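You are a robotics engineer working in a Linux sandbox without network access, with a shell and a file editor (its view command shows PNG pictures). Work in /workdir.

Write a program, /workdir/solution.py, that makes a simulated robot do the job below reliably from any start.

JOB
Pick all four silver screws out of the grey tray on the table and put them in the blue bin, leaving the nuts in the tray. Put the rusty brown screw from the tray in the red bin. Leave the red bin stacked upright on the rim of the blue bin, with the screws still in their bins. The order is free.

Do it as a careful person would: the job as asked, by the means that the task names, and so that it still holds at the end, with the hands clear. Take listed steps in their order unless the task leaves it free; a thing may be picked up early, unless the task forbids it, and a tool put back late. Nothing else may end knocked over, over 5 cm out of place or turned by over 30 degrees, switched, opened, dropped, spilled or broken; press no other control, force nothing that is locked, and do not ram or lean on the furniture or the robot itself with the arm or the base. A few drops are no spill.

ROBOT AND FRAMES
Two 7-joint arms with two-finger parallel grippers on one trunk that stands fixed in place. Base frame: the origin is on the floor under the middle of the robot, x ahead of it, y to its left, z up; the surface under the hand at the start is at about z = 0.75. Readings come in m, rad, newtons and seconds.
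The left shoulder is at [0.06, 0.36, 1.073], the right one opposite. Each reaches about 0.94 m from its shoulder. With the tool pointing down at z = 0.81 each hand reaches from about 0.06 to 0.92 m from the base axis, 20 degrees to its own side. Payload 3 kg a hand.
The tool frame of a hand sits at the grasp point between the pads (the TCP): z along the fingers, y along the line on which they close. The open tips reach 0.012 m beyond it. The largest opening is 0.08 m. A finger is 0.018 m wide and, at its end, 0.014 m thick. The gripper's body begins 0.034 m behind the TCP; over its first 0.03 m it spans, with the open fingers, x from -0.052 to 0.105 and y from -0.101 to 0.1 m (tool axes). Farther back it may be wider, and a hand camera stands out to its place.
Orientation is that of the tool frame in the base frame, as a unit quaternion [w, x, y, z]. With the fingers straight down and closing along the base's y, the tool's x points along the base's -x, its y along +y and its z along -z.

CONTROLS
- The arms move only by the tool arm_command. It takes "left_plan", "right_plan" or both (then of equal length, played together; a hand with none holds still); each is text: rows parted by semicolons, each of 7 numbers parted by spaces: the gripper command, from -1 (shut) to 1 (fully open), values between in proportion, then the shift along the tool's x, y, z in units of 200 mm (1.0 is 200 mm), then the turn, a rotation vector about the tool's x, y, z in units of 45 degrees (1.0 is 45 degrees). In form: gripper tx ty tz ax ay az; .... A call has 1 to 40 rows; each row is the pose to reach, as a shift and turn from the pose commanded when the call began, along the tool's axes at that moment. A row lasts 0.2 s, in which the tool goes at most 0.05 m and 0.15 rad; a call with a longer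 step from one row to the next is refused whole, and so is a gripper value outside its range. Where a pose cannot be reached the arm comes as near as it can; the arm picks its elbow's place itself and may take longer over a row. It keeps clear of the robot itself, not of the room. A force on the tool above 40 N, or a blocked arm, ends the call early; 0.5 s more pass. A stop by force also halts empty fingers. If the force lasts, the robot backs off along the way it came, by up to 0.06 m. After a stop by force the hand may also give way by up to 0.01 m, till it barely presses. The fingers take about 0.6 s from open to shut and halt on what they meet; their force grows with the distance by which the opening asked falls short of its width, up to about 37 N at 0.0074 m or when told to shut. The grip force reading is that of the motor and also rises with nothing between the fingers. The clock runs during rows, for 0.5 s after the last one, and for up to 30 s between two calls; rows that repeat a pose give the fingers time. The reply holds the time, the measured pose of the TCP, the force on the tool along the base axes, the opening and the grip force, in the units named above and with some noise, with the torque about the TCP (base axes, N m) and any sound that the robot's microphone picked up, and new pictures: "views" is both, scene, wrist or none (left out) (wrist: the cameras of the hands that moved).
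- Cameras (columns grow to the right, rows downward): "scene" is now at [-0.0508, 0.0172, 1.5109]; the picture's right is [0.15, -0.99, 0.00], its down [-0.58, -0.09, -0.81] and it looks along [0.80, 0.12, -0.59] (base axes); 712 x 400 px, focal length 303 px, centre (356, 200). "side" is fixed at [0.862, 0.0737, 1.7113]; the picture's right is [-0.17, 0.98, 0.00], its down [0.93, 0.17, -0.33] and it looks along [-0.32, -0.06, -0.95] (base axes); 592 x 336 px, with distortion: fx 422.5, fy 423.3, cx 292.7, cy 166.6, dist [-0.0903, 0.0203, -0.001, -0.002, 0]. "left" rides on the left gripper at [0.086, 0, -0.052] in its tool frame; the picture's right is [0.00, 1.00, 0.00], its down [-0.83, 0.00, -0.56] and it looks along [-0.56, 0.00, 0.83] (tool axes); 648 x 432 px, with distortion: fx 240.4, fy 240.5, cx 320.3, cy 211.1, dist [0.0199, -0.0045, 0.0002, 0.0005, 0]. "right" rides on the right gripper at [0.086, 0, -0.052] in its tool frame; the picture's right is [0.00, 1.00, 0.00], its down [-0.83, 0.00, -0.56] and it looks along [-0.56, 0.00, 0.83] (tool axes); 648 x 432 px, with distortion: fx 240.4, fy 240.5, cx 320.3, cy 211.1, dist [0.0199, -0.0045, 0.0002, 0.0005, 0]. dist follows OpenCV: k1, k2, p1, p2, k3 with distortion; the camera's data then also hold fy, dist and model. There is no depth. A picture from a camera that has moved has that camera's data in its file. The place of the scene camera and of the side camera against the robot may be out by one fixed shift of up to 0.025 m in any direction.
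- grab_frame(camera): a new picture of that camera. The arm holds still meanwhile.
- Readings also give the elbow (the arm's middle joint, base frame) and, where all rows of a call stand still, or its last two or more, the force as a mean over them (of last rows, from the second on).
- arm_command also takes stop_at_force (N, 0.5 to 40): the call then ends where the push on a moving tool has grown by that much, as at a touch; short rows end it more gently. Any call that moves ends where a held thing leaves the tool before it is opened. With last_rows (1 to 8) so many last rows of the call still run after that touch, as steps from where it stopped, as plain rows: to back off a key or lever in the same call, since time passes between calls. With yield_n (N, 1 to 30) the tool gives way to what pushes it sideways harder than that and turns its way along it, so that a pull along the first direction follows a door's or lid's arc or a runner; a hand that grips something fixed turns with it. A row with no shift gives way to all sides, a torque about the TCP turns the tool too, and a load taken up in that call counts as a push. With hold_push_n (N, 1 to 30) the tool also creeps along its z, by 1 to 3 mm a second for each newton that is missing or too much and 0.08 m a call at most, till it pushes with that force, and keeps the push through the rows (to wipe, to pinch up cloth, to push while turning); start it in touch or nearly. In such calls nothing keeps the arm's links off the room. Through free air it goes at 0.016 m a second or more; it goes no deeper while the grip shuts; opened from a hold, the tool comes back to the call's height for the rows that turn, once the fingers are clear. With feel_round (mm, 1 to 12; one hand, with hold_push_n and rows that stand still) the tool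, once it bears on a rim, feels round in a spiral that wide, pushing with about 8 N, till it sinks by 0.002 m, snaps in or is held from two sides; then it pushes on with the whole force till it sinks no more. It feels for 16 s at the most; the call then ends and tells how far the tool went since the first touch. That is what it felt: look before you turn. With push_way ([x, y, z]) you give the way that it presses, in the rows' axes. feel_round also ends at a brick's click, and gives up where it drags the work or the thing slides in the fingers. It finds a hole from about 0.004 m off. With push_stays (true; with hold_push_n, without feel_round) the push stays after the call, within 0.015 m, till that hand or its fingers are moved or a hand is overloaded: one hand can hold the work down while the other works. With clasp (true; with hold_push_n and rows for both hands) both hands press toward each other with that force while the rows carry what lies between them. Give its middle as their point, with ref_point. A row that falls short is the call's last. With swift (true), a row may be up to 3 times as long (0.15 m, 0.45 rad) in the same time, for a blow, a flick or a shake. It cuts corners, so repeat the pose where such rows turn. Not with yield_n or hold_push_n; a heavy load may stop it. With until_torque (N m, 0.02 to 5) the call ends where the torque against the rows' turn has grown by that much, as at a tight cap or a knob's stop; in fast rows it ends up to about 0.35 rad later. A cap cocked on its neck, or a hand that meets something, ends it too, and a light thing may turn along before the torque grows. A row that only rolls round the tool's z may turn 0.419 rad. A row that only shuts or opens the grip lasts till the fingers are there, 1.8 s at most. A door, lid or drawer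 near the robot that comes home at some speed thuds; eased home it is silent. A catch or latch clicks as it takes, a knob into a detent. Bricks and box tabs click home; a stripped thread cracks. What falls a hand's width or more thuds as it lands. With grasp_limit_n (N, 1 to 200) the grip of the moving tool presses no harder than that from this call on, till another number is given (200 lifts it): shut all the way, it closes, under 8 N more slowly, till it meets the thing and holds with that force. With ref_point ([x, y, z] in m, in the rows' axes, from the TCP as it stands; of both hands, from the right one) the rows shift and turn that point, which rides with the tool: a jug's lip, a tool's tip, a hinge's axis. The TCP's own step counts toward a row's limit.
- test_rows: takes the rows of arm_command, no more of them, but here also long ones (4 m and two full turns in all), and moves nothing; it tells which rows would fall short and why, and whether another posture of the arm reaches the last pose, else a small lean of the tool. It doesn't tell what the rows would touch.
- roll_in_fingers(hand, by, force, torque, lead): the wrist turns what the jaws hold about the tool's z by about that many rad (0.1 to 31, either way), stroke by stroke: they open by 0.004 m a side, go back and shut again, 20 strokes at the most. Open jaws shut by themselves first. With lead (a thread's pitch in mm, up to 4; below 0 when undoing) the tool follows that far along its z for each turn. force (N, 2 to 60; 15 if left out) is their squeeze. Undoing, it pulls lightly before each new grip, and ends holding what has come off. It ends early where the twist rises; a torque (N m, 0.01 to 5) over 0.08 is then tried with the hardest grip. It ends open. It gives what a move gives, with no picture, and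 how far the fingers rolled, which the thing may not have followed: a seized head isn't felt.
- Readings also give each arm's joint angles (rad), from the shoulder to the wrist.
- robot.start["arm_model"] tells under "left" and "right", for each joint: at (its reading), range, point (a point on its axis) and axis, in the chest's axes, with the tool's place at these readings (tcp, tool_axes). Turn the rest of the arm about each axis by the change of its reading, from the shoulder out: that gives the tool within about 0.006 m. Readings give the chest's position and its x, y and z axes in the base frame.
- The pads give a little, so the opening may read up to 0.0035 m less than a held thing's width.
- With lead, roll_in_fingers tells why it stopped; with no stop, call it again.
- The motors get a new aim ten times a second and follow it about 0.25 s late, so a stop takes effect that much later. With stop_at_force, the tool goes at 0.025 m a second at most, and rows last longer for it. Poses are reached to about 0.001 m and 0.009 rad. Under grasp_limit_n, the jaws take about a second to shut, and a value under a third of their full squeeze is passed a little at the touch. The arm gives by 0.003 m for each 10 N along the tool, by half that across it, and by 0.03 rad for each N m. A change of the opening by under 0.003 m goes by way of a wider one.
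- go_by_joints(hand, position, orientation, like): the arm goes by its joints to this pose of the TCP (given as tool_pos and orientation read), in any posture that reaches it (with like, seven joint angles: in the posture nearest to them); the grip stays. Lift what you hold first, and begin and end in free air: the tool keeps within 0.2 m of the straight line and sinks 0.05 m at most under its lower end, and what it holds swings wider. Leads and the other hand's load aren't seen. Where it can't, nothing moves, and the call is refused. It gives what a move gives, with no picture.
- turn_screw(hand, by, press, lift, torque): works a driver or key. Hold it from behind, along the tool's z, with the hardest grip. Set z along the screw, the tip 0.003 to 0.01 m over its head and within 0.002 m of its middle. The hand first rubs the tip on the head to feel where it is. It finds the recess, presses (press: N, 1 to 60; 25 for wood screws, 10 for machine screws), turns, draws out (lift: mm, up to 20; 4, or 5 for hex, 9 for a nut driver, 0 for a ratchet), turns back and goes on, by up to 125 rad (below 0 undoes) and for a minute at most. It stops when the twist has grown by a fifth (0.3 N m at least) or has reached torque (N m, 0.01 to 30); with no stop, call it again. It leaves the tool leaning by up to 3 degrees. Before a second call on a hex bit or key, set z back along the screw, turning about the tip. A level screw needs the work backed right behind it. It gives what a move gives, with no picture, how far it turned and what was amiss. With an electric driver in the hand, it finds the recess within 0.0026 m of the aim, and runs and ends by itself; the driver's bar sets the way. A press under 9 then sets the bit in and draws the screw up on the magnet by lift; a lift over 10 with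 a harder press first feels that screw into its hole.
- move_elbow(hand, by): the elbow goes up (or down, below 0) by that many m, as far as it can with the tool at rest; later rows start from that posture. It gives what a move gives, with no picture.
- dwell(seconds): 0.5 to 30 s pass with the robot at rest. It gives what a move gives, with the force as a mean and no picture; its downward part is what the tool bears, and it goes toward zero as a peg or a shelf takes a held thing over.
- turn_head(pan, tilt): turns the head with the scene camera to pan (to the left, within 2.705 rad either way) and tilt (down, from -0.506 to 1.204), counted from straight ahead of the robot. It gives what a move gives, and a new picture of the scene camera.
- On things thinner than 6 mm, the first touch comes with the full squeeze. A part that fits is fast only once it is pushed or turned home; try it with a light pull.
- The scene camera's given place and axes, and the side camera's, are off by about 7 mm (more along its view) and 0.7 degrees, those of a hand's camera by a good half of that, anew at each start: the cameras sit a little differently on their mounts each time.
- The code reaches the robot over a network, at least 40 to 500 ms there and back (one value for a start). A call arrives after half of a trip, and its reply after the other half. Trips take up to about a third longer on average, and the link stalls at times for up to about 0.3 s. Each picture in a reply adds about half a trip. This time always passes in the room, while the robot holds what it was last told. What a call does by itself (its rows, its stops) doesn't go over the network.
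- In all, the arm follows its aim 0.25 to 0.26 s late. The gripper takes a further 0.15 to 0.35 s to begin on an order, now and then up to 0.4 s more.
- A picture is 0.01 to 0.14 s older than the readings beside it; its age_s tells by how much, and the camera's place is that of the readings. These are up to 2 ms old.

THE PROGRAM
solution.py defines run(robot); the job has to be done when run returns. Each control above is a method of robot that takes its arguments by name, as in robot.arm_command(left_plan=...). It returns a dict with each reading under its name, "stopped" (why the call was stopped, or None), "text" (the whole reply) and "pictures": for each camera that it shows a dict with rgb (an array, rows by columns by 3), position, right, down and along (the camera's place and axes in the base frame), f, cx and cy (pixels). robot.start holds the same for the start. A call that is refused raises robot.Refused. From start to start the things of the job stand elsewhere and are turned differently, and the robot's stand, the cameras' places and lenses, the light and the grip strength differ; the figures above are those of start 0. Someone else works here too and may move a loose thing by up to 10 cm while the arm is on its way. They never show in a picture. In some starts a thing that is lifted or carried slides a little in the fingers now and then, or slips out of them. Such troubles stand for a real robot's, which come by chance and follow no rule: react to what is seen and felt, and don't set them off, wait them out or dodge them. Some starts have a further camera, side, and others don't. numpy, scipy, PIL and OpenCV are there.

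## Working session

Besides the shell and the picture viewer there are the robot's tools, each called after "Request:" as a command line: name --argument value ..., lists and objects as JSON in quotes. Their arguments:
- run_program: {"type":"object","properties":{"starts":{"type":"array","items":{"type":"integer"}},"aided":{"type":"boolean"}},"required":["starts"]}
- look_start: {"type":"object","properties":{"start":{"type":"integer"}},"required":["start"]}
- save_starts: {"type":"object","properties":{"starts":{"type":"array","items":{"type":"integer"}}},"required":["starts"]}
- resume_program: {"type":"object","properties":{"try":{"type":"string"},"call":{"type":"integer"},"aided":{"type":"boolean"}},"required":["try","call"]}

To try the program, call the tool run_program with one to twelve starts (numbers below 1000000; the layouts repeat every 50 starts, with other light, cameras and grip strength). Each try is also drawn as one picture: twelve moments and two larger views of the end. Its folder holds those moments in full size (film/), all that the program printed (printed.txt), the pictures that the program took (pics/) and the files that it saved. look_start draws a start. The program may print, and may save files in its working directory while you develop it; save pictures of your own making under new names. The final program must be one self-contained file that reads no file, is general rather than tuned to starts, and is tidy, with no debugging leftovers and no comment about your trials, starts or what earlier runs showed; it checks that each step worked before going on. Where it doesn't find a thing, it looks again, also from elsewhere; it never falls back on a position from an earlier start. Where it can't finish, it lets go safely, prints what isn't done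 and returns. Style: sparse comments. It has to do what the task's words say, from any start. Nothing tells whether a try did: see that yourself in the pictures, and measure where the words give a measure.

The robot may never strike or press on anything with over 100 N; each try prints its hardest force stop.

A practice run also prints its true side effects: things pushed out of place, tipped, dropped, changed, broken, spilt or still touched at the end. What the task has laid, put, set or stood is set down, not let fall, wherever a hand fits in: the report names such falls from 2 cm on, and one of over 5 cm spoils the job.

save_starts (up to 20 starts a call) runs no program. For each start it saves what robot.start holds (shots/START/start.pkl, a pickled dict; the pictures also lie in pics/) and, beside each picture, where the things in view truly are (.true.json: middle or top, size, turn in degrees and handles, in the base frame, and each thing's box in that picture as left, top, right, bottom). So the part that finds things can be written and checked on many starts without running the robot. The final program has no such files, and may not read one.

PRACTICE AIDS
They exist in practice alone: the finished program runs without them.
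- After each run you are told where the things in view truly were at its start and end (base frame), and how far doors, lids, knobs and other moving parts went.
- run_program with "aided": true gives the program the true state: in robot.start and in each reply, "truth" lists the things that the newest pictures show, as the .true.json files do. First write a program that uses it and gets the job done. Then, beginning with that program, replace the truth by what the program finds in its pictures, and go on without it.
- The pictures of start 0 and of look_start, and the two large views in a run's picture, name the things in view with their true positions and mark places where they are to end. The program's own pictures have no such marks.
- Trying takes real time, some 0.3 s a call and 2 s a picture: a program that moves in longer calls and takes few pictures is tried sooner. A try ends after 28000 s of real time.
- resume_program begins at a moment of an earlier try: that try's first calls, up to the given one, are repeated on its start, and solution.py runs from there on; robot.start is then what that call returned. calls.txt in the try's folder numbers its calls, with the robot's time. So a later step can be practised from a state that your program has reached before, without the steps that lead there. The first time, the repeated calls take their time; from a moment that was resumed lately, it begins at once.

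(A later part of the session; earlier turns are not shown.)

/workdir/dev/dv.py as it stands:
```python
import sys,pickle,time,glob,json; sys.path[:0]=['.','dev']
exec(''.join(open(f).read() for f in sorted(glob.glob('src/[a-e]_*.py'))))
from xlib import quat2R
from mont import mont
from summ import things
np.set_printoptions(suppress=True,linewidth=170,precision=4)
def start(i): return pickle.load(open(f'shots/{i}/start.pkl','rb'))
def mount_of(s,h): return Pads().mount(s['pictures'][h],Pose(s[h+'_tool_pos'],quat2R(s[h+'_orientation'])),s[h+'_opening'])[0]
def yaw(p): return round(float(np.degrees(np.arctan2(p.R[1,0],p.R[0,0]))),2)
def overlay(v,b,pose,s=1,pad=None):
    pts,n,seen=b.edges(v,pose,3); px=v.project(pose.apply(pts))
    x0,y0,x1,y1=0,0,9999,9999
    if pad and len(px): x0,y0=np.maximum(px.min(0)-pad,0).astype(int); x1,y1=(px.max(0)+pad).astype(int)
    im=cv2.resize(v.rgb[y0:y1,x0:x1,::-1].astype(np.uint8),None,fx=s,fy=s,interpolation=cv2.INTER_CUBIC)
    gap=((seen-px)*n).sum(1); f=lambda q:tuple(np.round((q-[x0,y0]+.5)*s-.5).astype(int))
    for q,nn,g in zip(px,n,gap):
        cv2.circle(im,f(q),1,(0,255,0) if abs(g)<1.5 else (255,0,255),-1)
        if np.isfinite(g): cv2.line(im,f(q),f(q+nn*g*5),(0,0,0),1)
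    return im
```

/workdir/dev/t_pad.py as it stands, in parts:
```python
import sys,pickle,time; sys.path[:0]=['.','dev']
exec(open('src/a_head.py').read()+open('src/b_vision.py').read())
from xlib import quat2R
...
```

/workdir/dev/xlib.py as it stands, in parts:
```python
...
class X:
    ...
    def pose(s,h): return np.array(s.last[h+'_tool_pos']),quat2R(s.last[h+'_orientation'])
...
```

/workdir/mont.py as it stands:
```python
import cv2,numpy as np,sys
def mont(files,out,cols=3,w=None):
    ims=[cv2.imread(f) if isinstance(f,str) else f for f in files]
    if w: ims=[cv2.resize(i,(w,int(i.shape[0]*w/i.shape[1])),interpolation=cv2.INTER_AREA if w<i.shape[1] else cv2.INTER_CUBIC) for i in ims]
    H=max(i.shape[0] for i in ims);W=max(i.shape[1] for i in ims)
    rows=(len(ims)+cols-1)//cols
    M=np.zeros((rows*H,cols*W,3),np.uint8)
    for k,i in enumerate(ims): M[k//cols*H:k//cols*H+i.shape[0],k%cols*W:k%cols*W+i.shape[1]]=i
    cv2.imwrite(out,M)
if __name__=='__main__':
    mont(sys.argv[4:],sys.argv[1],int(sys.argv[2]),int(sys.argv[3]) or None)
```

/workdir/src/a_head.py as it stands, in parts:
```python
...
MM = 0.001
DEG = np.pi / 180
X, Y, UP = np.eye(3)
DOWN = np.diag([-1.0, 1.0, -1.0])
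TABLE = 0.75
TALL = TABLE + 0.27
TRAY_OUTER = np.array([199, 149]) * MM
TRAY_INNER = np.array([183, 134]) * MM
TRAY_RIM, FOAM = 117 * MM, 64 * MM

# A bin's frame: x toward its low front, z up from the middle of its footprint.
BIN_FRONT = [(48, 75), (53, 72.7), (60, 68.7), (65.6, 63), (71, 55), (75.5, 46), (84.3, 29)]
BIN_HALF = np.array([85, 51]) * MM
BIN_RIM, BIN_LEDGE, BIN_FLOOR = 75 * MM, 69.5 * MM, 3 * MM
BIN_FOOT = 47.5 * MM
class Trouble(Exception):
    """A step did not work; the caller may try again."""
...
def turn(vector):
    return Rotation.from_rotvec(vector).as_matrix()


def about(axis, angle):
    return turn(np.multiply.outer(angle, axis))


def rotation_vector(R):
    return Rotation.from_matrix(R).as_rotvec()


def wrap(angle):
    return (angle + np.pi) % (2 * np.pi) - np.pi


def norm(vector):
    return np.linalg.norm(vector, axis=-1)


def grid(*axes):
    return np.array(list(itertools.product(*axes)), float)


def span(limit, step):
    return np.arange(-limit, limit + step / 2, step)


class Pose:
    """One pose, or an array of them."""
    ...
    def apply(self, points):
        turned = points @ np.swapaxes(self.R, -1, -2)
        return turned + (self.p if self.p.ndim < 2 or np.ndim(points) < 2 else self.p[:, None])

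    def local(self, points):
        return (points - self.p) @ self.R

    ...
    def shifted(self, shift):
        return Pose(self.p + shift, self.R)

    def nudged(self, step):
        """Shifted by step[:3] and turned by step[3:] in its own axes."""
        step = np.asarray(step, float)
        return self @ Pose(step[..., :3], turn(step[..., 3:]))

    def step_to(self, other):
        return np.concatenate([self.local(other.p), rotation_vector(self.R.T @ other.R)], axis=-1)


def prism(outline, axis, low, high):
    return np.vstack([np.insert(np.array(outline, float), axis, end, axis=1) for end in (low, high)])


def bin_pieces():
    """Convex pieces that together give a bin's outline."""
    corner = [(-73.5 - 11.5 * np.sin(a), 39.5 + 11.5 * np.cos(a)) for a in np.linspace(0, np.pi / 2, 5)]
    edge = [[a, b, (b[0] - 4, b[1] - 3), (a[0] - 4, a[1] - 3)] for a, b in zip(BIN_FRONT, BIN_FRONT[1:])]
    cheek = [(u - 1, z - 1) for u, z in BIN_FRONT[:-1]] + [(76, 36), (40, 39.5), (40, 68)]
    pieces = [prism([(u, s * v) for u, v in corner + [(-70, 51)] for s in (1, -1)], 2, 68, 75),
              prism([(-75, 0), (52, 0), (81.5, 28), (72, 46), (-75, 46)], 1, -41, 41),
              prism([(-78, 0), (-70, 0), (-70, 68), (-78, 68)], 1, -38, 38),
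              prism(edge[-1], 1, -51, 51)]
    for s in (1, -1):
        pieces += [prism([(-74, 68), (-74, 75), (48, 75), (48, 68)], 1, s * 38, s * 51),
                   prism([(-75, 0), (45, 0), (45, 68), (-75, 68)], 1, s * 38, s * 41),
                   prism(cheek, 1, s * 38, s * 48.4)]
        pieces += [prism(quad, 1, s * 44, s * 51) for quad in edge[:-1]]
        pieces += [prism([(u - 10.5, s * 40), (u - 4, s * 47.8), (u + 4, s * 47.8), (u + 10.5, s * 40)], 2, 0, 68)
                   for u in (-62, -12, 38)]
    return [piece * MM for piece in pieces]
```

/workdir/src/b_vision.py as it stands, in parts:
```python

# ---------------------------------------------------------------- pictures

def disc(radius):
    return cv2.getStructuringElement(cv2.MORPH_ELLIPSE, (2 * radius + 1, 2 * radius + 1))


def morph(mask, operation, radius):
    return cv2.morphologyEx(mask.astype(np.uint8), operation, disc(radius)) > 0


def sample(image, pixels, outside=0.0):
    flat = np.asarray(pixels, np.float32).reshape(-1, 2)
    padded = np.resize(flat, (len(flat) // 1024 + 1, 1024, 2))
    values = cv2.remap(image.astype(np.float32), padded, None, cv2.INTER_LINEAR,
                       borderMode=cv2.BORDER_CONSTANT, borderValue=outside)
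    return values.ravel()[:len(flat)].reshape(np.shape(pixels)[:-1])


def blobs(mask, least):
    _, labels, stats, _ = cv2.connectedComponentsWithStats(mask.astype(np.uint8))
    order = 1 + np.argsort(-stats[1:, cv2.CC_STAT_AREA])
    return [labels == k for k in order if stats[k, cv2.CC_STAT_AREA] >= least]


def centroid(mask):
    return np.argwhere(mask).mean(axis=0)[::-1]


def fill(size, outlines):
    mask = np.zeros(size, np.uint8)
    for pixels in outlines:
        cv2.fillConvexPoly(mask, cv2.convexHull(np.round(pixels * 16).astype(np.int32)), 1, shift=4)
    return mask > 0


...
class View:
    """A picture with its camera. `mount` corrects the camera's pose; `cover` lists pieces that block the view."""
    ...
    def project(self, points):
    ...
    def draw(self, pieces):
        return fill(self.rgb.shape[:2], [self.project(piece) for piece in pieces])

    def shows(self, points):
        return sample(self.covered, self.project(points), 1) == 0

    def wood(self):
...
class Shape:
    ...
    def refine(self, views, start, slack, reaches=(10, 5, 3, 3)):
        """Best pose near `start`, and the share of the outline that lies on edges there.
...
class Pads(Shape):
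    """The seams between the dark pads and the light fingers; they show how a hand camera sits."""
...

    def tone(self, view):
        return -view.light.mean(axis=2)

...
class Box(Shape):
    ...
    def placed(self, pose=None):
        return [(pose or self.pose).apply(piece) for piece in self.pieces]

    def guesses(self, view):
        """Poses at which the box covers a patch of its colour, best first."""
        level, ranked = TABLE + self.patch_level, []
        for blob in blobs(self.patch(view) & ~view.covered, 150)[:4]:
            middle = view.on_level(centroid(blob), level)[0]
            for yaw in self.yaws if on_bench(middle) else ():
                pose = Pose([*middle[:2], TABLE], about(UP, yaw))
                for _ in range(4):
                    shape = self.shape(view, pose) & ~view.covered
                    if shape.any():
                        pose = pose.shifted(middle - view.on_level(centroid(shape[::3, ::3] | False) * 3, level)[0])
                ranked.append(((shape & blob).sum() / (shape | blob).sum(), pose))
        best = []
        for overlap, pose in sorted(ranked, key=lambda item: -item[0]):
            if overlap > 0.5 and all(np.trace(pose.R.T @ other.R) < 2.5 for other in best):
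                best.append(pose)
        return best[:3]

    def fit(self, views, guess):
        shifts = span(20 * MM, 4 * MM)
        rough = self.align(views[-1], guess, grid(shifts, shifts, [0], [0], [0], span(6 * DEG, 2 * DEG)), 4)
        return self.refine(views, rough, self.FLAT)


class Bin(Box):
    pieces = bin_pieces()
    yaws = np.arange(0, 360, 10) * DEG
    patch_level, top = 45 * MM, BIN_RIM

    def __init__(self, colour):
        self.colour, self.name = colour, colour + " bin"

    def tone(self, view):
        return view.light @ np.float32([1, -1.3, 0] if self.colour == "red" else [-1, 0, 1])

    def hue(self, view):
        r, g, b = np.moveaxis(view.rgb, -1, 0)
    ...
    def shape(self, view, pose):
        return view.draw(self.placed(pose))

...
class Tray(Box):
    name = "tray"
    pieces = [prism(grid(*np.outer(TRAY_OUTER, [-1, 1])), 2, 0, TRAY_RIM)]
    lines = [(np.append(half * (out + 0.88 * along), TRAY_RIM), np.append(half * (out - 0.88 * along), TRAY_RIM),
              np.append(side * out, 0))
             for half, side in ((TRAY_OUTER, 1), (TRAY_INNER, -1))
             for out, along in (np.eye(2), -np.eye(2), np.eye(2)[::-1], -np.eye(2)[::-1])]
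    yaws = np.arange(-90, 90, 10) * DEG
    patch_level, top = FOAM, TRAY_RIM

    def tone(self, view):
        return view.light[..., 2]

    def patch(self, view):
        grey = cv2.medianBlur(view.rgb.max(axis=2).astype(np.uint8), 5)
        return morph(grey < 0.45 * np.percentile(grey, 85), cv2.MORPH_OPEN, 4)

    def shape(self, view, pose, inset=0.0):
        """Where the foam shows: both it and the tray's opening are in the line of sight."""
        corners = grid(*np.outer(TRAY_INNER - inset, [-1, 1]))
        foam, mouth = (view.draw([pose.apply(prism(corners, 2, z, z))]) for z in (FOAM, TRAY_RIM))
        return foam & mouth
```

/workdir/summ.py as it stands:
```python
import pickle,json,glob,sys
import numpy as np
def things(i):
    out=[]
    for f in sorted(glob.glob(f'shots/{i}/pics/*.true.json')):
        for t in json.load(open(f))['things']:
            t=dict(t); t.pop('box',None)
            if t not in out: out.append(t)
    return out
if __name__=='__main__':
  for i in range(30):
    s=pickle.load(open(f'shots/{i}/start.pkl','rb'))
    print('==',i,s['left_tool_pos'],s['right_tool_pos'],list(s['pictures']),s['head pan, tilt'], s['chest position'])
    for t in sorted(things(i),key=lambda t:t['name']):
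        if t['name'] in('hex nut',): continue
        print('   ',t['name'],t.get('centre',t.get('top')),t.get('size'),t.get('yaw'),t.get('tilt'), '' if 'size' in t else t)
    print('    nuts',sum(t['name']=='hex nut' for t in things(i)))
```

View /workdir/v/a.png

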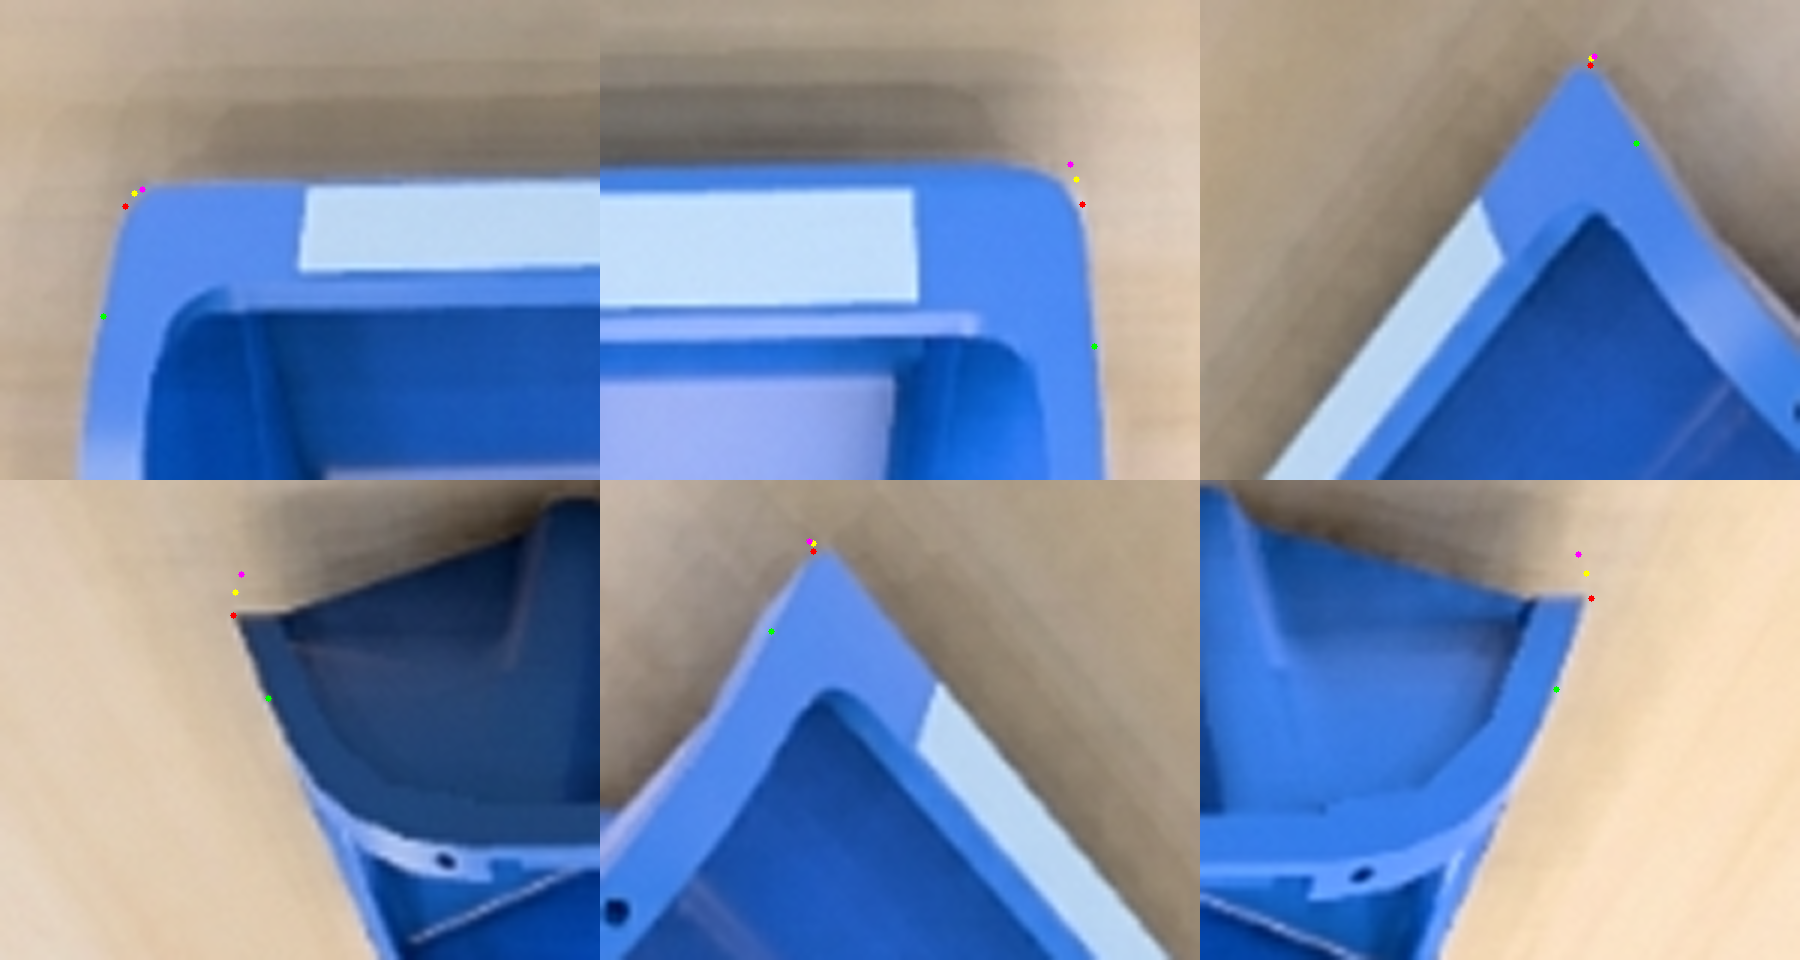

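```bash
cd /workdir; python3 - <<'EOF'
s=open('src/a_head.py').read()
s=s.replace("(75.5, 46), (84.3, 29)]","(75.5, 46), (83.3, 30)]")
s=s.replace("prism(edge[-1], 1, -51, 51)]","np.vstack([prism(edge[-1], 1, -51, 51), prism([(85, 21.5), (80, 21.5)], 1, -43, 43)])]")
s=s.replace("TRAY_INNER = np.array([183, 134]) * MM","TRAY_INNER = np.array([182.5, 133.5]) * MM").replace("TRAY_RIM, FOAM = 117 * MM","TRAY_RIM, FOAM = 117.5 * MM")
s=s.replace('''BIN_HALF = np.array([85, 51]) * MM
''','')
s+='''
def rod(*rings):
    """Corners of a body of revolution about x, from (place, radius) pairs in mm."""
    return np.array([(x, r * np.cos(a), r * np.sin(a)) for x, r in rings for a in np.arange(12) * 30 * DEG]) * MM


def frame(x, y, behind):
    """Points round a rectangle that lies `behind` mm behind the TCP."""
    xs, ys = (np.linspace(low, high, int(np.ceil((high - low) / 8)) + 1) for low, high in (x, y))
    return np.vstack([grid(xs, y, [-behind]), grid(x, ys[1:-1], [-behind])]) * MM


def fingers(opening):
    pad = opening / 2 / MM
    one = np.vstack([frame((-9, 9), (pad, pad + 14), -12), frame((-10, 10), (pad, pad + 17), 4),
                     frame((-11, 11), (pad, pad + 26), 18), frame((-11, 11), (pad, pad + 26), 34)])
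    return [one, one * [1, -1, 1]]


def attitudes(yaw, pitch=0.0, roll=0.0):
    """The tool pointing down, rolled about its x, pitched, then yawed."""
    return about(UP, yaw) @ about(Y, pitch) @ about(X, roll) @ DOWN


HAND = np.vstack([frame((-17, 17), (-95, 95), 34), frame((-23, 23), (-101, 101), 41),
                  frame((-32, 32), (-101, 101), 72), frame((-52, -20), (-20, 20), 44.5),
                  frame((45, 65), (-10, 10), 72), frame((70, 104), (-20, 20), 49),
                  rod((-110, 50), (-170, 55), (-230, 60))[:, ::-1]])
CAMERA = np.array([86, 0, -52]) * MM
TIP = 12 * MM
YAWS = np.arange(0, 360, 15) * DEG

'''
open('src/a_head.py','w').write(s)
s=open('src/b_vision.py').read()
s=s.replace("centroid(shape[::3, ::3] | False) * 3","centroid(shape)")
s=s.replace('''def centroid(mask):
    return np.argwhere(mask).mean(axis=0)[::-1]
''','''def centroid(mask):
    moments = cv2.moments(mask.astype(np.uint8))
    return np.array([moments["m10"], moments["m01"]]) / moments["m00"]
''')
s=s.replace('''        return self.refine(views, rough, self.FLAT)
''','''        return self.refine(views, rough, self.FLAT)

    def find(self, views, hint):
        """Best pose and its share, starting from the hint and, if need be, from what the last view shows."""
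        fits = [self.fit(views, hint)]
        if fits[0][1] < 0.9 or self.pose is None:
            fits += [self.fit(views, guess) for guess in self.guesses(views[-1])]
        return max(fits, key=lambda fit: fit[1])

    def covers(self, points, margin=0.0):
        return (np.abs(self.pose.local(points)[..., :2]) < self.half + margin).all(axis=-1)
''')
s=s.replace('''    patch_level, top = 45 * MM, BIN_RIM
''','''    half, top = np.array([85, 51]) * MM, BIN_RIM
    patch_level, distance = 45 * MM, 0.2
''')
s=s.replace('''    def tone(self, view):
        return view.light @''','''    def relief(self, u, v):
        wall = np.interp(u, *np.transpose(BIN_FRONT) * MM)
        floor = np.interp(u, np.array([45, 70, 71, 76, 85]) * MM, np.array([3, 22, 46, 46, 28]) * MM)
        return np.where((np.abs(v) > 39 * MM) | (u < -75 * MM), wall, floor)

    def tone(self, view):
        return view.light @''')
s=s.replace('''    patch_level, top = FOAM, TRAY_RIM
''','''    half, top = TRAY_OUTER, TRAY_RIM
    patch_level, distance = FOAM, 0.25

    def relief(self, u, v):
        return np.where((np.abs(u) < TRAY_INNER[0]) & (np.abs(v) < TRAY_INNER[1]), FOAM, TRAY_RIM)
''')
open('src/b_vision.py','w').write(s)
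EOF
cat > src/c_parts.py <<'EOF'


# ---------------------------------------------------------------- screws and nuts

class Part:
    """A nut or a screw on a level surface; its x axis points to a screw's head."""

    SCREW = [rod((-12, 3), (8.5, 3)), rod((8.5, 5.3), (9.5, 5.3), (12, 2.5))]
    NUT, HOLE = [rod((-2.5, 5.4), (2.5, 5.4))], rod((2.5, 2.4))
    REST = {"lying": (-7.5 * DEG, 4.5 * MM), "standing": (90 * DEG, 12 * MM), "nut": (-90 * DEG, 2.5 * MM)}

    def __init__(self, form, yaw, spot, score=0.0):
        self.form, self.yaw, self.spot, self.score = form, yaw, spot, score
        pitch, height = self.REST[form]
        self.pose = Pose(spot + UP * height, about(UP, yaw) @ about(Y, pitch))
        self.pieces = [self.pose.apply(piece) for piece in (self.NUT if form == "nut" else self.SCREW)]
        self.axis = self.pose.apply(np.outer(span(9 * MM, 3 * MM) * (form != "nut"), X))
        self.colour = None

    def gap(self, other):
        return norm(self.axis[:, None, :2] - other.axis[:, :2]).min()

    def contrast(self, view, evidence, spots):
        """How much more evidence lies inside the part's outline than round it, were it at each of the spots."""
        centre = view.project(self.spot)
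        pixel = norm(view.project(self.spot + view.pose.R[:, 0] * MM) - centre)
        half = int(np.clip(32 * pixel, 8, 120))

        def drawn(pieces):
            outlines = [(view.project(piece) - centre + half) * 3 + 1 for piece in pieces]
            return fill((6 * half + 3,) * 2, outlines)

        inside = drawn(self.pieces)
        band = cv2.distanceTransform((~inside).astype(np.uint8), cv2.DIST_L2, 3) / (3 * pixel)
        kernel = inside / inside.sum() - ((band > 0.7) & (band < 3.5)) / ((band > 0.7) & (band < 3.5)).sum()
        if self.form == "nut":
            kernel = (kernel - 2 * drawn([self.pose.apply(self.HOLE)]) / inside.sum()) * 1.1
        kernel = cv2.resize(kernel, (2 * half + 1,) * 2, interpolation=cv2.INTER_AREA) * 9
        pixels = view.project(spots)
        low = np.clip(pixels.min(axis=0) - half - 2, 0, np.array(evidence.shape[::-1]) - 2).astype(int)
        high = np.maximum(pixels.max(axis=0) + half + 3, low + 2).astype(int)
        window = evidence[low[1]:high[1], low[0]:high[0]]
        return sample(cv2.filter2D(window, -1, kernel, borderType=cv2.BORDER_CONSTANT), pixels - low)


FORMS = [("nut", 0.0), ("standing", 0.0)] + [("lying", yaw) for yaw in np.arange(0, 360, 10) * DEG]


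def standing_out(view, level):
    """For each pixel: how clearly it differs from the surface round it, and how much redder it is."""
    ground = cv2.medianBlur(view.rgb.astype(np.uint8), 45).astype(np.float32)
    ratio = np.log((cv2.GaussianBlur(view.rgb, (0, 0), 0.6) + 15) / (ground + 15))
    redness = ratio[..., 0] - ratio[..., 2]
    if level > TABLE + FOAM / 2:
        return np.clip((ratio.max(axis=2) - 0.2) / 0.35, 0, 1), redness
    return np.clip((np.abs(redness) + 0.3 * np.abs(ratio[..., 1]) - 0.1) / 0.2, 0, 1), redness


def find_parts(views, middle, radius, visible, forms=FORMS):
    """The parts on the level of `middle`, clearest first. `visible(view, spots)` says where a view shows that level."""
    axis = span(radius, MM)
    spots = middle + np.stack(np.meshgrid(axis, axis, [0]), axis=-1)[:, :, 0]
    images = [standing_out(view, middle[2]) for view in views]
    shown = np.array([visible(view, spots) for view in views])
    hints = np.array([sample(cv2.GaussianBlur(evidence, (0, 0), 1.5), view.project(spots + UP * 3 * MM))
                      for view, (evidence, _) in zip(views, images)])
    enough = shown.sum(axis=0) >= min(2, len(views))
    seeds = enough & ((hints * shown).sum(axis=0) > 0.45 * shown.sum(axis=0))
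    candidates = []
    for blob in blobs(morph(morph(seeds, cv2.MORPH_OPEN, 1), cv2.MORPH_DILATE, 5) & enough, 30)[:40]:
        near, weight = spots[blob], shown[:, blob]
        for form, yaw in forms:
            model = Part(form, yaw, near.mean(axis=0))
            scores = np.array([model.contrast(view, evidence, near) if seen.any() else np.zeros(len(near))
                               for view, (evidence, _), seen in zip(views, images, weight)])
            score = ((scores * weight).sum(axis=0) / weight.sum(axis=0) + np.where(weight, scores, 1).min(axis=0)) / 2
            while score.max() > 0.25:
                candidates.append(Part(form, yaw, near[score.argmax()], score.max()))
                score[norm(near - near[score.argmax()]) < 8 * MM] = 0
    parts = []
    for part in sorted(candidates, key=lambda part: -part.score):
        if all(part.gap(other) > 6 * MM for other in parts):
            redness = [np.median(sample(red, view.project(part.axis))) for view, (_, red) in zip(views, images)
                       if visible(view, part.spot)]
            part.colour = "rusty" if np.mean(redness or 0) > 0.5 else "silver"
            parts.append(part)
    return parts
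EOF
cat > src/d_motion.py <<'EOF'


# ---------------------------------------------------------------- room and arms

class Ground:
    """Heights over the table: the boxes, the small parts, and whatever has not been seen to be free."""

    CORNER, CELL, SIZE, COARSE = np.array([-0.1, -0.88]), 2 * MM, (640, 880), 4

    def __init__(self):
        index = np.moveaxis(np.indices(self.SIZE), 0, -1)
        self.cells = np.dstack([self.CORNER + (index + 0.5) * self.CELL, np.full(self.SIZE, TABLE)])
        self.coarse = self.cells[self.COARSE // 2::self.COARSE, self.COARSE // 2::self.COARSE]
        self.unknown = np.where(self.coarse[..., 0] < 0.2, TABLE, TALL)
        self.build([], [])

    def carve(self, view, boxes):
        """A ray that reaches the wood, or a known box, has crossed free air."""
        free = view.wood()
        boxes = sorted(boxes, key=lambda box: box.pose.p[2] + box.top)
        for z in np.arange(TABLE, TALL, 0.015):
            while boxes and boxes[0].pose.p[2] + boxes[0].top <= z + MM:
                free = free | (view.draw(boxes.pop(0).placed()) & ~view.covered)
            sure = morph(morph(free, cv2.MORPH_CLOSE, 2), cv2.MORPH_ERODE, 2)
            higher = self.unknown > z
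            seen = sample(sure, view.project(self.coarse[higher] + UP * (z - TABLE))) > 0.9
            self.unknown[higher] = np.where(seen, z, self.unknown[higher])

    def build(self, boxes, parts):
        for box in boxes:
            self.unknown[box.covers(self.coarse, 6 * MM)] = TABLE
        height = np.kron(cv2.dilate(self.unknown, disc(1)), np.ones((self.COARSE, self.COARSE)))
        for box in boxes:
            under = box.covers(self.cells)
            u, v, _ = box.pose.local(self.cells[under]).T
            top = box.pose.apply(np.column_stack([u, v, box.relief(u, v)]))[:, 2]
            height[under] = np.maximum(height[under], top)
        for part in parts:
            points = np.vstack(part.pieces)
            under = fill(self.SIZE, [((points[:, :2] - self.CORNER) / self.CELL - 0.5)[:, ::-1]])
            height[under] = np.maximum(height[under], points[:, 2].max())
        self.tight, self.wide = (cv2.dilate(height.astype(np.float32), disc(cells)) for cells in (1, 8))

    def at(self, points, wide=False):
        i, j = (np.clip((points[..., k] - self.CORNER[k]) / self.CELL, 0, self.SIZE[k] - 1).astype(int) for k in (0, 1))
        return (self.wide if wide else self.tight)[i, j]

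    def clearance(self, poses, cloud, wide=False):
        """How far each pose can sink before a point of the cloud touches."""
        gaps = [np.zeros(0)]
        for first in range(0, len(poses.p), 1000):
            points = poses[first:first + 1000].apply(cloud)
            gaps.append((points[..., 2] - self.at(points, wide)).min(axis=1))
        return np.concatenate(gaps)


class Arm:
    WRIST_BEHIND, WRIST_ASIDE, LENGTH = 0.207, 0.088, 0.714

    def __init__(self, robot, side, ground):
        self.robot, self.side, self.ground = robot, side, ground
        self.sign = 1 if side == "left" else -1
        model = robot.start["arm_model"][side]
        self.shoulder = np.add(robot.start["chest position"], model["point"][0])
        self.spin_range = model["range"][6]
        self.read(robot.start)
        self.aim, self.grip = self.tool, self.opening
        self.load = np.zeros((0, 3))
        self.mount = np.zeros(6)

    def read(self, reply):
        w, x, y, z = reply[self.side + "_orientation"]
        self.tool = Pose(reply[self.side + "_tool_pos"], Rotation.from_quat([x, y, z, w]).as_matrix())
        self.opening = reply[self.side + "_opening"]

    def picture(self):
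        return self.robot.grab_frame(camera=self.side)["pictures"][self.side]

    def calibrate(self):
        for _ in range(3):
            mount, share = Pads().mount(self.picture(), self.tool, self.opening)
            if share > 0.8:
                self.mount = mount
                return
        raise Trouble(f"the {self.side} camera does not show the finger pads")

    def view(self, cover=()):
        own = fingers(self.opening) + [grid((-30, 18), (-100, 100), (-34, -36)) * MM]
        return View(self.picture(), self.mount, [self.tool.apply(piece) for piece in own] + list(cover))

    def cloud(self, opening=None):
        return np.vstack([HAND, self.load] + fingers(max(self.grip, self.opening) if opening is None else opening))

    def chart(self, poses):
        """Position, lean and yaw, with the yaw unwound as the wrist's last joint has to go; and that joint's angle."""
        pointing = poses.R[..., 2]
        axis = np.cross(-UP, pointing)
        lean = axis * (np.arccos(np.clip(-pointing[..., 2], -1, 1)) / np.maximum(norm(axis), 1e-9))[..., None]
        flat = turn(-lean) @ poses.R @ DOWN
        outward = poses.p - self.shoulder
        bearing, middle = np.arctan2(outward[..., 1], outward[..., 0]), np.mean(self.spin_range)
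        spin = middle + wrap(self.sign * (np.arctan2(flat[..., 1, 0], flat[..., 0, 0]) - bearing) - middle)
        return np.concatenate([poses.p, lean[..., :2], (bearing + self.sign * spin)[..., None]], axis=-1), spin

    def strain(self, poses):
        """A cost for coming near the arm's limits; infinite beyond them."""
        pointing = poses.R[..., 2]
        wrist = poses.p - self.WRIST_BEHIND * pointing - self.shoulder
        along = (wrist * pointing).sum(axis=-1)
        spare = self.LENGTH - np.hypot(along, norm(np.cross(wrist, pointing)) - self.WRIST_ASIDE)
        spin = self.chart(poses)[1]
        spare_spin = np.minimum(spin - self.spin_range[0], self.spin_range[1] - spin) - 0.15
        cost = np.exp(-np.abs(spare) / 0.01) + 2 * np.exp(-np.abs(spare_spin) / 0.25)
        return np.where((spare > 0) & (spare_spin > 0), cost, np.inf)

    def effort(self, poses):
        return self.strain(poses) + 0.2 * np.abs(self.chart(poses)[0][..., 5] - self.chart(self.aim)[0][5])

    def line(self, start, end):
        step = start.step_to(end)
        count = int(max(norm(step[:3]) / 0.035, norm(step[3:]) / 0.13)) + 1
        return [start.nudged(step * (k + 1) / count) for k in range(count)]

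    def route(self, goal, margin=0.02):
        """A way to the goal that keeps the hand and its load above the ground."""
        start, end = self.chart(self.aim)[0], self.chart(goal)[0]
        count = int(max(norm((end - start)[:2]) / 0.025, norm((end - start)[3:]) / 0.11)) + 1
        way = np.linspace(start, end, 3 * count + 1)
        poses = Pose(way[:, :3], turn(way[:, 3:] * [1, 1, 0]) @ attitudes(way[:, 5]))
        needed = way[:, 2] - self.ground.clearance(poses, self.cloud(), wide=True) + margin
        apart = np.abs(np.subtract.outer(*[np.arange(len(way))] * 2))
        poses.p[:, 2] = np.maximum(way[:, 2], (needed - 0.01 * np.maximum(apart - 3, 0)).max(axis=1))
        corners = [self.aim] + [poses[k] for k in range(0, len(way), 3)] + [goal]
        return [pose for a, b in zip(corners, corners[1:]) for pose in self.line(a, b)]

    def plan(self, poses):
        steps = np.array([self.aim.step_to(pose) for pose in poses]) / np.repeat([0.2, 45 * DEG], 3)
        grip = np.clip(self.grip / 0.04 - 1, -1, 1)
        return {self.side + "_plan": ";".join(" ".join(f"{n:.5f}" for n in (grip, *step)) for step in steps)}

    def can_follow(self, poses):
        thinned = poses[::-1][::len(poses) // 40 + 1][::-1]
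        return "fall short" not in self.robot.test_rows(**self.plan(thinned))["text"]

    def follow(self, poses, **options):
        """Go through the poses; tells whether something stopped the arm on the way."""
        for first in range(0, len(poses), 40):
            rows = poses[first:first + 40]
            reply = self.robot.arm_command(**self.plan(rows), **options)
            self.read(reply)
            error = rows[-1].step_to(self.tool)
            if reply["stopped"] or norm(error[:3]) > 4 * MM or norm(error[3:]) > 0.03:
                self.aim = self.tool
                if reply["stopped"]:
                    return True
                raise Trouble(f"the {self.side} arm fell short")
            self.aim = rows[-1].nudged(0.35 * error)
        return False

    def travel(self, goal):
        if self.follow(self.route(goal)):
            raise Trouble(f"the {self.side} arm was stopped on its way")

    def feel(self, goal, force=2.5):
        """Go straight toward the goal; tells whether the hand touched something first."""
        return self.follow(self.line(self.aim, goal), stop_at_force=force)

    def rise(self, height):
        self.follow(self.line(self.aim, self.aim.shifted(UP * height)))

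    def set_grip(self, opening):
        self.grip = opening
        self.follow([self.aim] * 4)

    def hover(self, goals, cost, height):
        """Go to `height` over the cheapest goal that the arm can reach, and return that goal's index."""
        order = np.argsort(cost)[:np.isfinite(cost).sum()]
        for _ in range(12):
            if not len(order):
                break
            goal = goals[order[0]]
            above = goal.shifted(UP * height)
            if self.can_follow(self.route(above) + [goal]):
                self.travel(above)
                return order[0]
            order = order[norm(rotation_vector(goal.R.T @ goals.R[order])) > 8 * DEG]
        raise Trouble(f"the {self.side} arm cannot get there")

    def park(self):
        home = Pose(self.shoulder + [0.33, 0.2 * self.sign, 0.05], attitudes(0.3 * self.sign))
        if norm(home.p - self.aim.p) > 0.01:
            self.travel(home)
EOF
cat > dev/t_parts0.py <<'EOF'
exec(open('dev/dv.py').read())
L=pickle.load(open('runs/003_start9/log.pkl','rb')); s=start(9)
V=[View(r['pictures'][c],mount_of(s,c)) for t,c,r in L if c=='right']
T=Tray(); T.pose=Pose([.556,-.05,.75],np.eye(3))
print([(t['name'][:5],t['centre']) for t in things(9) if 'screw' in t['name']])
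def vis(v,sp): return (sample(T.shape(v,T.pose),v.project(sp))>.9)&(v.project(sp)[...,1]<270)
for sub in ([0,1],[0,2],[0],[1],[4]):
    t=time.time(); P=find_parts([V[k] for k in sub],np.array([.556,-.05,.814]),.19,vis); print(sub,time.time()-t)
    for p in P: print('  ',p.form,p.colour,round(p.yaw/DEG),p.spot[:2],round(p.score,2))
mont([np.dstack([standing_out(v,.814)[0]*255]*3).astype(np.uint8) for v in V[:3]],'v/a.png',3)
EOF
python3 dev/t_parts0.py
```

```text
[('butto', [0.506, 0.01, 0.826]), ('butto', [0.494, -0.11, 0.819]), ('butto', [0.566, -0.11, 0.826]), ('butto', [0.614, -0.11, 0.819]), ('rusty', [0.494, -0.05, 0.819])]
[0, 1] 1.3176312446594238
   lying silver 0 [ 0.492 -0.111] 0.89
   standing silver 0 [0.505 0.01 ] 0.79
   lying rusty 0 [ 0.493 -0.05 ] 0.76
   lying silver 0 [ 0.614 -0.111] 0.74
   standing silver 0 [ 0.564 -0.111] 0.73
   lying silver 240 [ 0.61 -0.03] 0.7
   lying silver 230 [ 0.636 -0.005] 0.61
   nut silver 0 [0.604 0.007] 0.56
   nut silver 0 [ 0.59  -0.037] 0.56
   nut silver 0 [ 0.582 -0.018] 0.54
   nut silver 0 [0.612 0.023] 0.5
   standing silver 0 [ 0.571 -0.115] 0.35
   standing silver 0 [ 0.599 -0.107] 0.27
   standing silver 0 [0.596 0.002] 0.27
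[0, 2] 0.8561418056488037
   lying silver 0 [ 0.493 -0.111] 0.84
   standing silver 0 [0.504 0.009] 0.82
   standing silver 0 [ 0.563 -0.11 ] 0.75
   lying rusty 0 [ 0.493 -0.05 ] 0.74
[0] 0.7200114727020264
   lying silver 0 [ 0.492 -0.111] 0.88
   standing silver 0 [0.504 0.009] 0.81
   lying silver 0 [ 0.613 -0.111] 0.79
   lying rusty 0 [ 0.493 -0.05 ] 0.73
   standing silver 0 [ 0.564 -0.111] 0.72
   lying silver 240 [ 0.61 -0.03] 0.69
   lying silver 240 [ 0.635 -0.004] 0.62
   nut silver 0 [ 0.668 -0.018] 0.58
   standing silver 0 [ 0.58  -0.019] 0.57
   nut silver 0 [0.611 0.022] 0.57
   nut silver 0 [0.604 0.006] 0.57
   nut silver 0 [ 0.59  -0.038] 0.56
   lying silver 270 [ 0.734 -0.096] 0.53
   lying silver 100 [ 0.734 -0.007] 0.45
   standing silver 0 [ 0.571 -0.115] 0.33
   standing silver 0 [0.602 0.021] 0.28
   standing silver 0 [0.594 0.004] 0.28
   standing silver 0 [ 0.659 -0.018] 0.27
   standing silver 0 [ 0.581 -0.037] 0.25
[1] 0.9205074310302734
   lying silver 0 [ 0.492 -0.111] 0.9
   lying rusty 0 [ 0.493 -0.05 ] 0.85
   standing silver 0 [ 0.564 -0.11 ] 0.84
   standing silver 0 [0.505 0.01 ] 0.79
   lying silver 240 [ 0.61  -0.029] 0.75
   lying silver 0 [ 0.615 -0.112] 0.74
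   nut silver 0 [ 0.591 -0.037] 0.65
   lying silver 230 [ 0.637 -0.004] 0.64
   lying silver 70 [0.607 0.014] 0.62
   nut silver 0 [ 0.583 -0.018] 0.59
   standing silver 0 [ 0.66  -0.178] 0.53
   standing silver 0 [0.659 0.077] 0.5
   standing silver 0 [ 0.571 -0.114] 0.38
   standing silver 0 [ 0.653 -0.173] 0.33
   standing silver 0 [0.51  0.017] 0.3
   standing silver 0 [0.652 0.072] 0.28
   standing silver 0 [ 0.6   -0.107] 0.27
   standing silver 0 [ 0.572 -0.018] 0.27
[4] 0.6990389823913574
   lying silver 0 [ 0.492 -0.111] 0.86
   standing silver 0 [0.504 0.009] 0.81
   standing silver 0 [ 0.564 -0.111] 0.74
   lying silver 0 [ 0.614 -0.111] 0.73
   lying rusty 0 [ 0.493 -0.05 ] 0.69
   lying silver 240 [ 0.61 -0.03] 0.67
   nut silver 0 [0.604 0.007] 0.62
   lying silver 230 [ 0.636 -0.004] 0.6
   nut silver 0 [ 0.582 -0.018] 0.58
   nut silver 0 [ 0.59  -0.037] 0.58
   nut silver 0 [0.612 0.023] 0.55
   nut silver 0 [ 0.669 -0.017] 0.52
   lying silver 270 [ 0.731 -0.121] 0.47
   lying silver 90 [ 0.73 -0.04] 0.42
   standing silver 0 [ 0.572 -0.113] 0.33
   standing silver 0 [ 0.581 -0.038] 0.29
   standing silver 0 [0.596 0.001] 0.29
   standing silver 0 [0.509 0.016] 0.29
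   standing silver 0 [ 0.572 -0.019] 0.28
```

```bash
cd /workdir; ls src; grep -n "def \|^class " src/d_motion.py | head -50; python3 - <<'EOF'
import pickle
L=pickle.load(open('runs/005_start9/log.pkl','rb'))
for t,c,r in L[14:16]: print(t,list(r)); print(r['truth'][:12])
EOF
cat runs/005_start9/calls.txt | head -30
```

```text
a_head.py
b_vision.py
c_parts.py
d_motion.py
5:class Ground:
10:    def __init__(self):
17:    def carve(self, view, boxes):
29:    def build(self, boxes, parts):
44:    def at(self, points, wide=False):
48:    def clearance(self, poses, cloud, wide=False):
57:class Arm:
60:    def __init__(self, robot, side, ground):
71:    def read(self, reply):
76:    def picture(self):
79:    def calibrate(self):
87:    def view(self, cover=()):
91:    def cloud(self, opening=None):
94:    def chart(self, poses):
105:    def strain(self, poses):
116:    def effort(self, poses):
119:    def line(self, start, end):
124:    def route(self, goal, margin=0.02):
136:    def plan(self, poses):
141:    def can_follow(self, poses):
145:    def follow(self, poses, **options):
160:    def travel(self, goal):
164:    def feel(self, goal, force=2.5):
168:    def rise(self, height):
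171:    def set_grip(self, opening):
175:    def hover(self, goals, cost, height):
189:    def park(self):
hover ['stopped', 'text', 'taken', 'truth', 'pictures']
[{'name': 'button head screw', 'centre': [0.506, 0.01, 0.826], 'size': [0.012, 0.012, 0.024], 'yaw': -90.0, 'tilt': 0, 'foot_top_z': [0.814, 0.838]}, {'name': 'blue parts bin', 'centre': [0.472, 0.333, 0.787], 'size': [0.102, 0.17, 0.075], 'yaw': -89.0, 'tilt': 0, 'foot_top_z': [0.75, 0.825]}, {'name': 'button head screw', 'centre': [0.494, -0.11, 0.819], 'size': [0.012, 0.012, 0.024], 'yaw': -90.0, 'tilt': 98, 'foot_top_z': [0.811, 0.826]}, {'name': 'button head screw', 'centre': [0.566, -0.11, 0.826], 'size': [0.012, 0.012, 0.024], 'yaw': -90.0, 'tilt': 0, 'foot_top_z': [0.814, 0.838]}, {'name': 'button head screw', 'centre': [0.614, -0.11, 0.819], 'size': [0.012, 0.012, 0.024], 'yaw': -90.0, 'tilt': 98, 'foot_top_z': [0.811, 0.826]}, {'name': 'rusty screw', 'centre': [0.494, -0.05, 0.819], 'size': [0.012, 0.012, 0.024], 'yaw': -90.0, 'tilt': 98, 'foot_top_z': [0.811, 0.826]}, {'name': 'red parts bin', 'centre': [0.235, 0.038, 0.787], 'size': [0.102, 0.17, 0.075], 'yaw': -174.0, 'tilt': 0, 'foot_top_z': [0.75, 0.825]}, {'name': "blue bin's stacking rim", 'top': [0.473, 0.333, 0.819], 'size': [0.102, 0.172], 'yaw': -89.0}, {'name': 'hex nut', 'centre': [0.582, -0.018, 0.817], 'size': [0.012, 0.01, 0.005], 'yaw': -105.0, 'tilt': 0, 'foot_top_z': [0.814, 0.819]}, {'name': 'hex nut', 'centre': [0.591, -0.037, 0.817], 'size': [0.012, 0.01, 0.005], 'yaw': -71.0, 'tilt': 0, 'foot_top_z': [0.814, 0.819]}, {'name': 'hex nut', 'centre': [0.604, 0.007, 0.817], 'size': [0.012, 0.01, 0.005], 'yaw': -62.0, 'tilt': 0, 'foot_top_z': [0.814, 0.819]}, {'name': 'grey tray', 'centre': [0.556, -0.05, 0.809], 'size': [0.298, 0.398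, 0.118], 'yaw': -90.0, 'tilt': 0, 'foot_top_z': [0.75, 0.867], 'handles': [[0.364, -0.05, 0.851], [0.748, -0.05, 0.851]]}]
at ['stopped', 'text', 'taken', 'truth', 'pictures']
[{'name': 'button head screw', 'centre': [0.506, 0.01, 0.826], 'size': [0.012, 0.012, 0.024], 'yaw': -90.0, 'tilt': 0, 'foot_top_z': [0.814, 0.838]}, {'name': 'blue parts bin', 'centre': [0.472, 0.333, 0.787], 'size': [0.102, 0.17, 0.075], 'yaw': -89.0, 'tilt': 0, 'foot_top_z': [0.75, 0.825]}, {'name': 'button head screw', 'centre': [0.494, -0.11, 0.819], 'size': [0.012, 0.012, 0.024], 'yaw': -90.0, 'tilt': 98, 'foot_top_z': [0.811, 0.826]}, {'name': 'button head screw', 'centre': [0.566, -0.11, 0.826], 'size': [0.012, 0.012, 0.024], 'yaw': -90.0, 'tilt': 0, 'foot_top_z': [0.814, 0.838]}, {'name': 'button head screw', 'centre': [0.614, -0.11, 0.819], 'size': [0.012, 0.012, 0.024], 'yaw': -90.0, 'tilt': 98, 'foot_top_z': [0.811, 0.826]}, {'name': 'rusty screw', 'centre': [0.494, -0.05, 0.819], 'size': [0.012, 0.012, 0.024], 'yaw': -90.0, 'tilt': 98, 'foot_top_z': [0.811, 0.826]}, {'name': 'red parts bin', 'centre': [0.235, 0.038, 0.787], 'size': [0.102, 0.17, 0.075], 'yaw': -174.0, 'tilt': 0, 'foot_top_z': [0.75, 0.825]}, {'name': "blue bin's stacking rim", 'top': [0.473, 0.333, 0.819], 'size': [0.102, 0.172], 'yaw': -89.0}, {'name': 'hex nut', 'centre': [0.582, -0.018, 0.817], 'size': [0.012, 0.01, 0.005], 'yaw': -105.0, 'tilt': 0, 'foot_top_z': [0.814, 0.819]}, {'name': 'grey tray', 'centre': [0.556, -0.05, 0.809], 'size': [0.298, 0.398, 0.118], 'yaw': -90.0, 'tilt': 0, 'foot_top_z': [0.75, 0.867], 'handles': [[0.364, -0.05, 0.851], [0.748, -0.05, 0.851]]}, {'name': 'foam insert', 'centre': [0.556, -0.05, 0.784], 'size': [0.267, 0.365, 0.061], 'yaw': -90.0, 'tilt': 0, 'foot_top_z': [0.753, 0.814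]}, {'name': 'hex nut', 'centre': [0.591, -0.037, 0.817], 'size': [0.012, 0.01, 0.005], 'yaw': -71.0, 'tilt': 0, 'foot_top_z': [0.814, 0.819]}]
1 2.3 s arm_command
2 3.7 s arm_command
3 4.9 s arm_command
4 6.1 s arm_command
5 7.3 s arm_command
6 8.5 s arm_command
7 9.7 s arm_command
8 10.9 s arm_command
9 12.1 s arm_command
10 14.3 s arm_command
11 17.3 s arm_command
12 19.1 s arm_command
13 21.6 s arm_command
14 22.1 s grab_frame
15 24.1 s arm_command
16 24.6 s test_rows
17 26.6 s arm_command
18 26.9 s grab_frame
19 28.3 s arm_command
20 28.6 s grab_frame
21 30.6 s arm_command
22 32.1 s arm_command
23 32.4 s grab_frame
24 35.2 s arm_command
25 36.8 s arm_command
26 37.2 s grab_frame
27 39.4 s arm_command
28 39.7 s grab_frame
29 41.5 s arm_command
30 44.9 s arm_command
```

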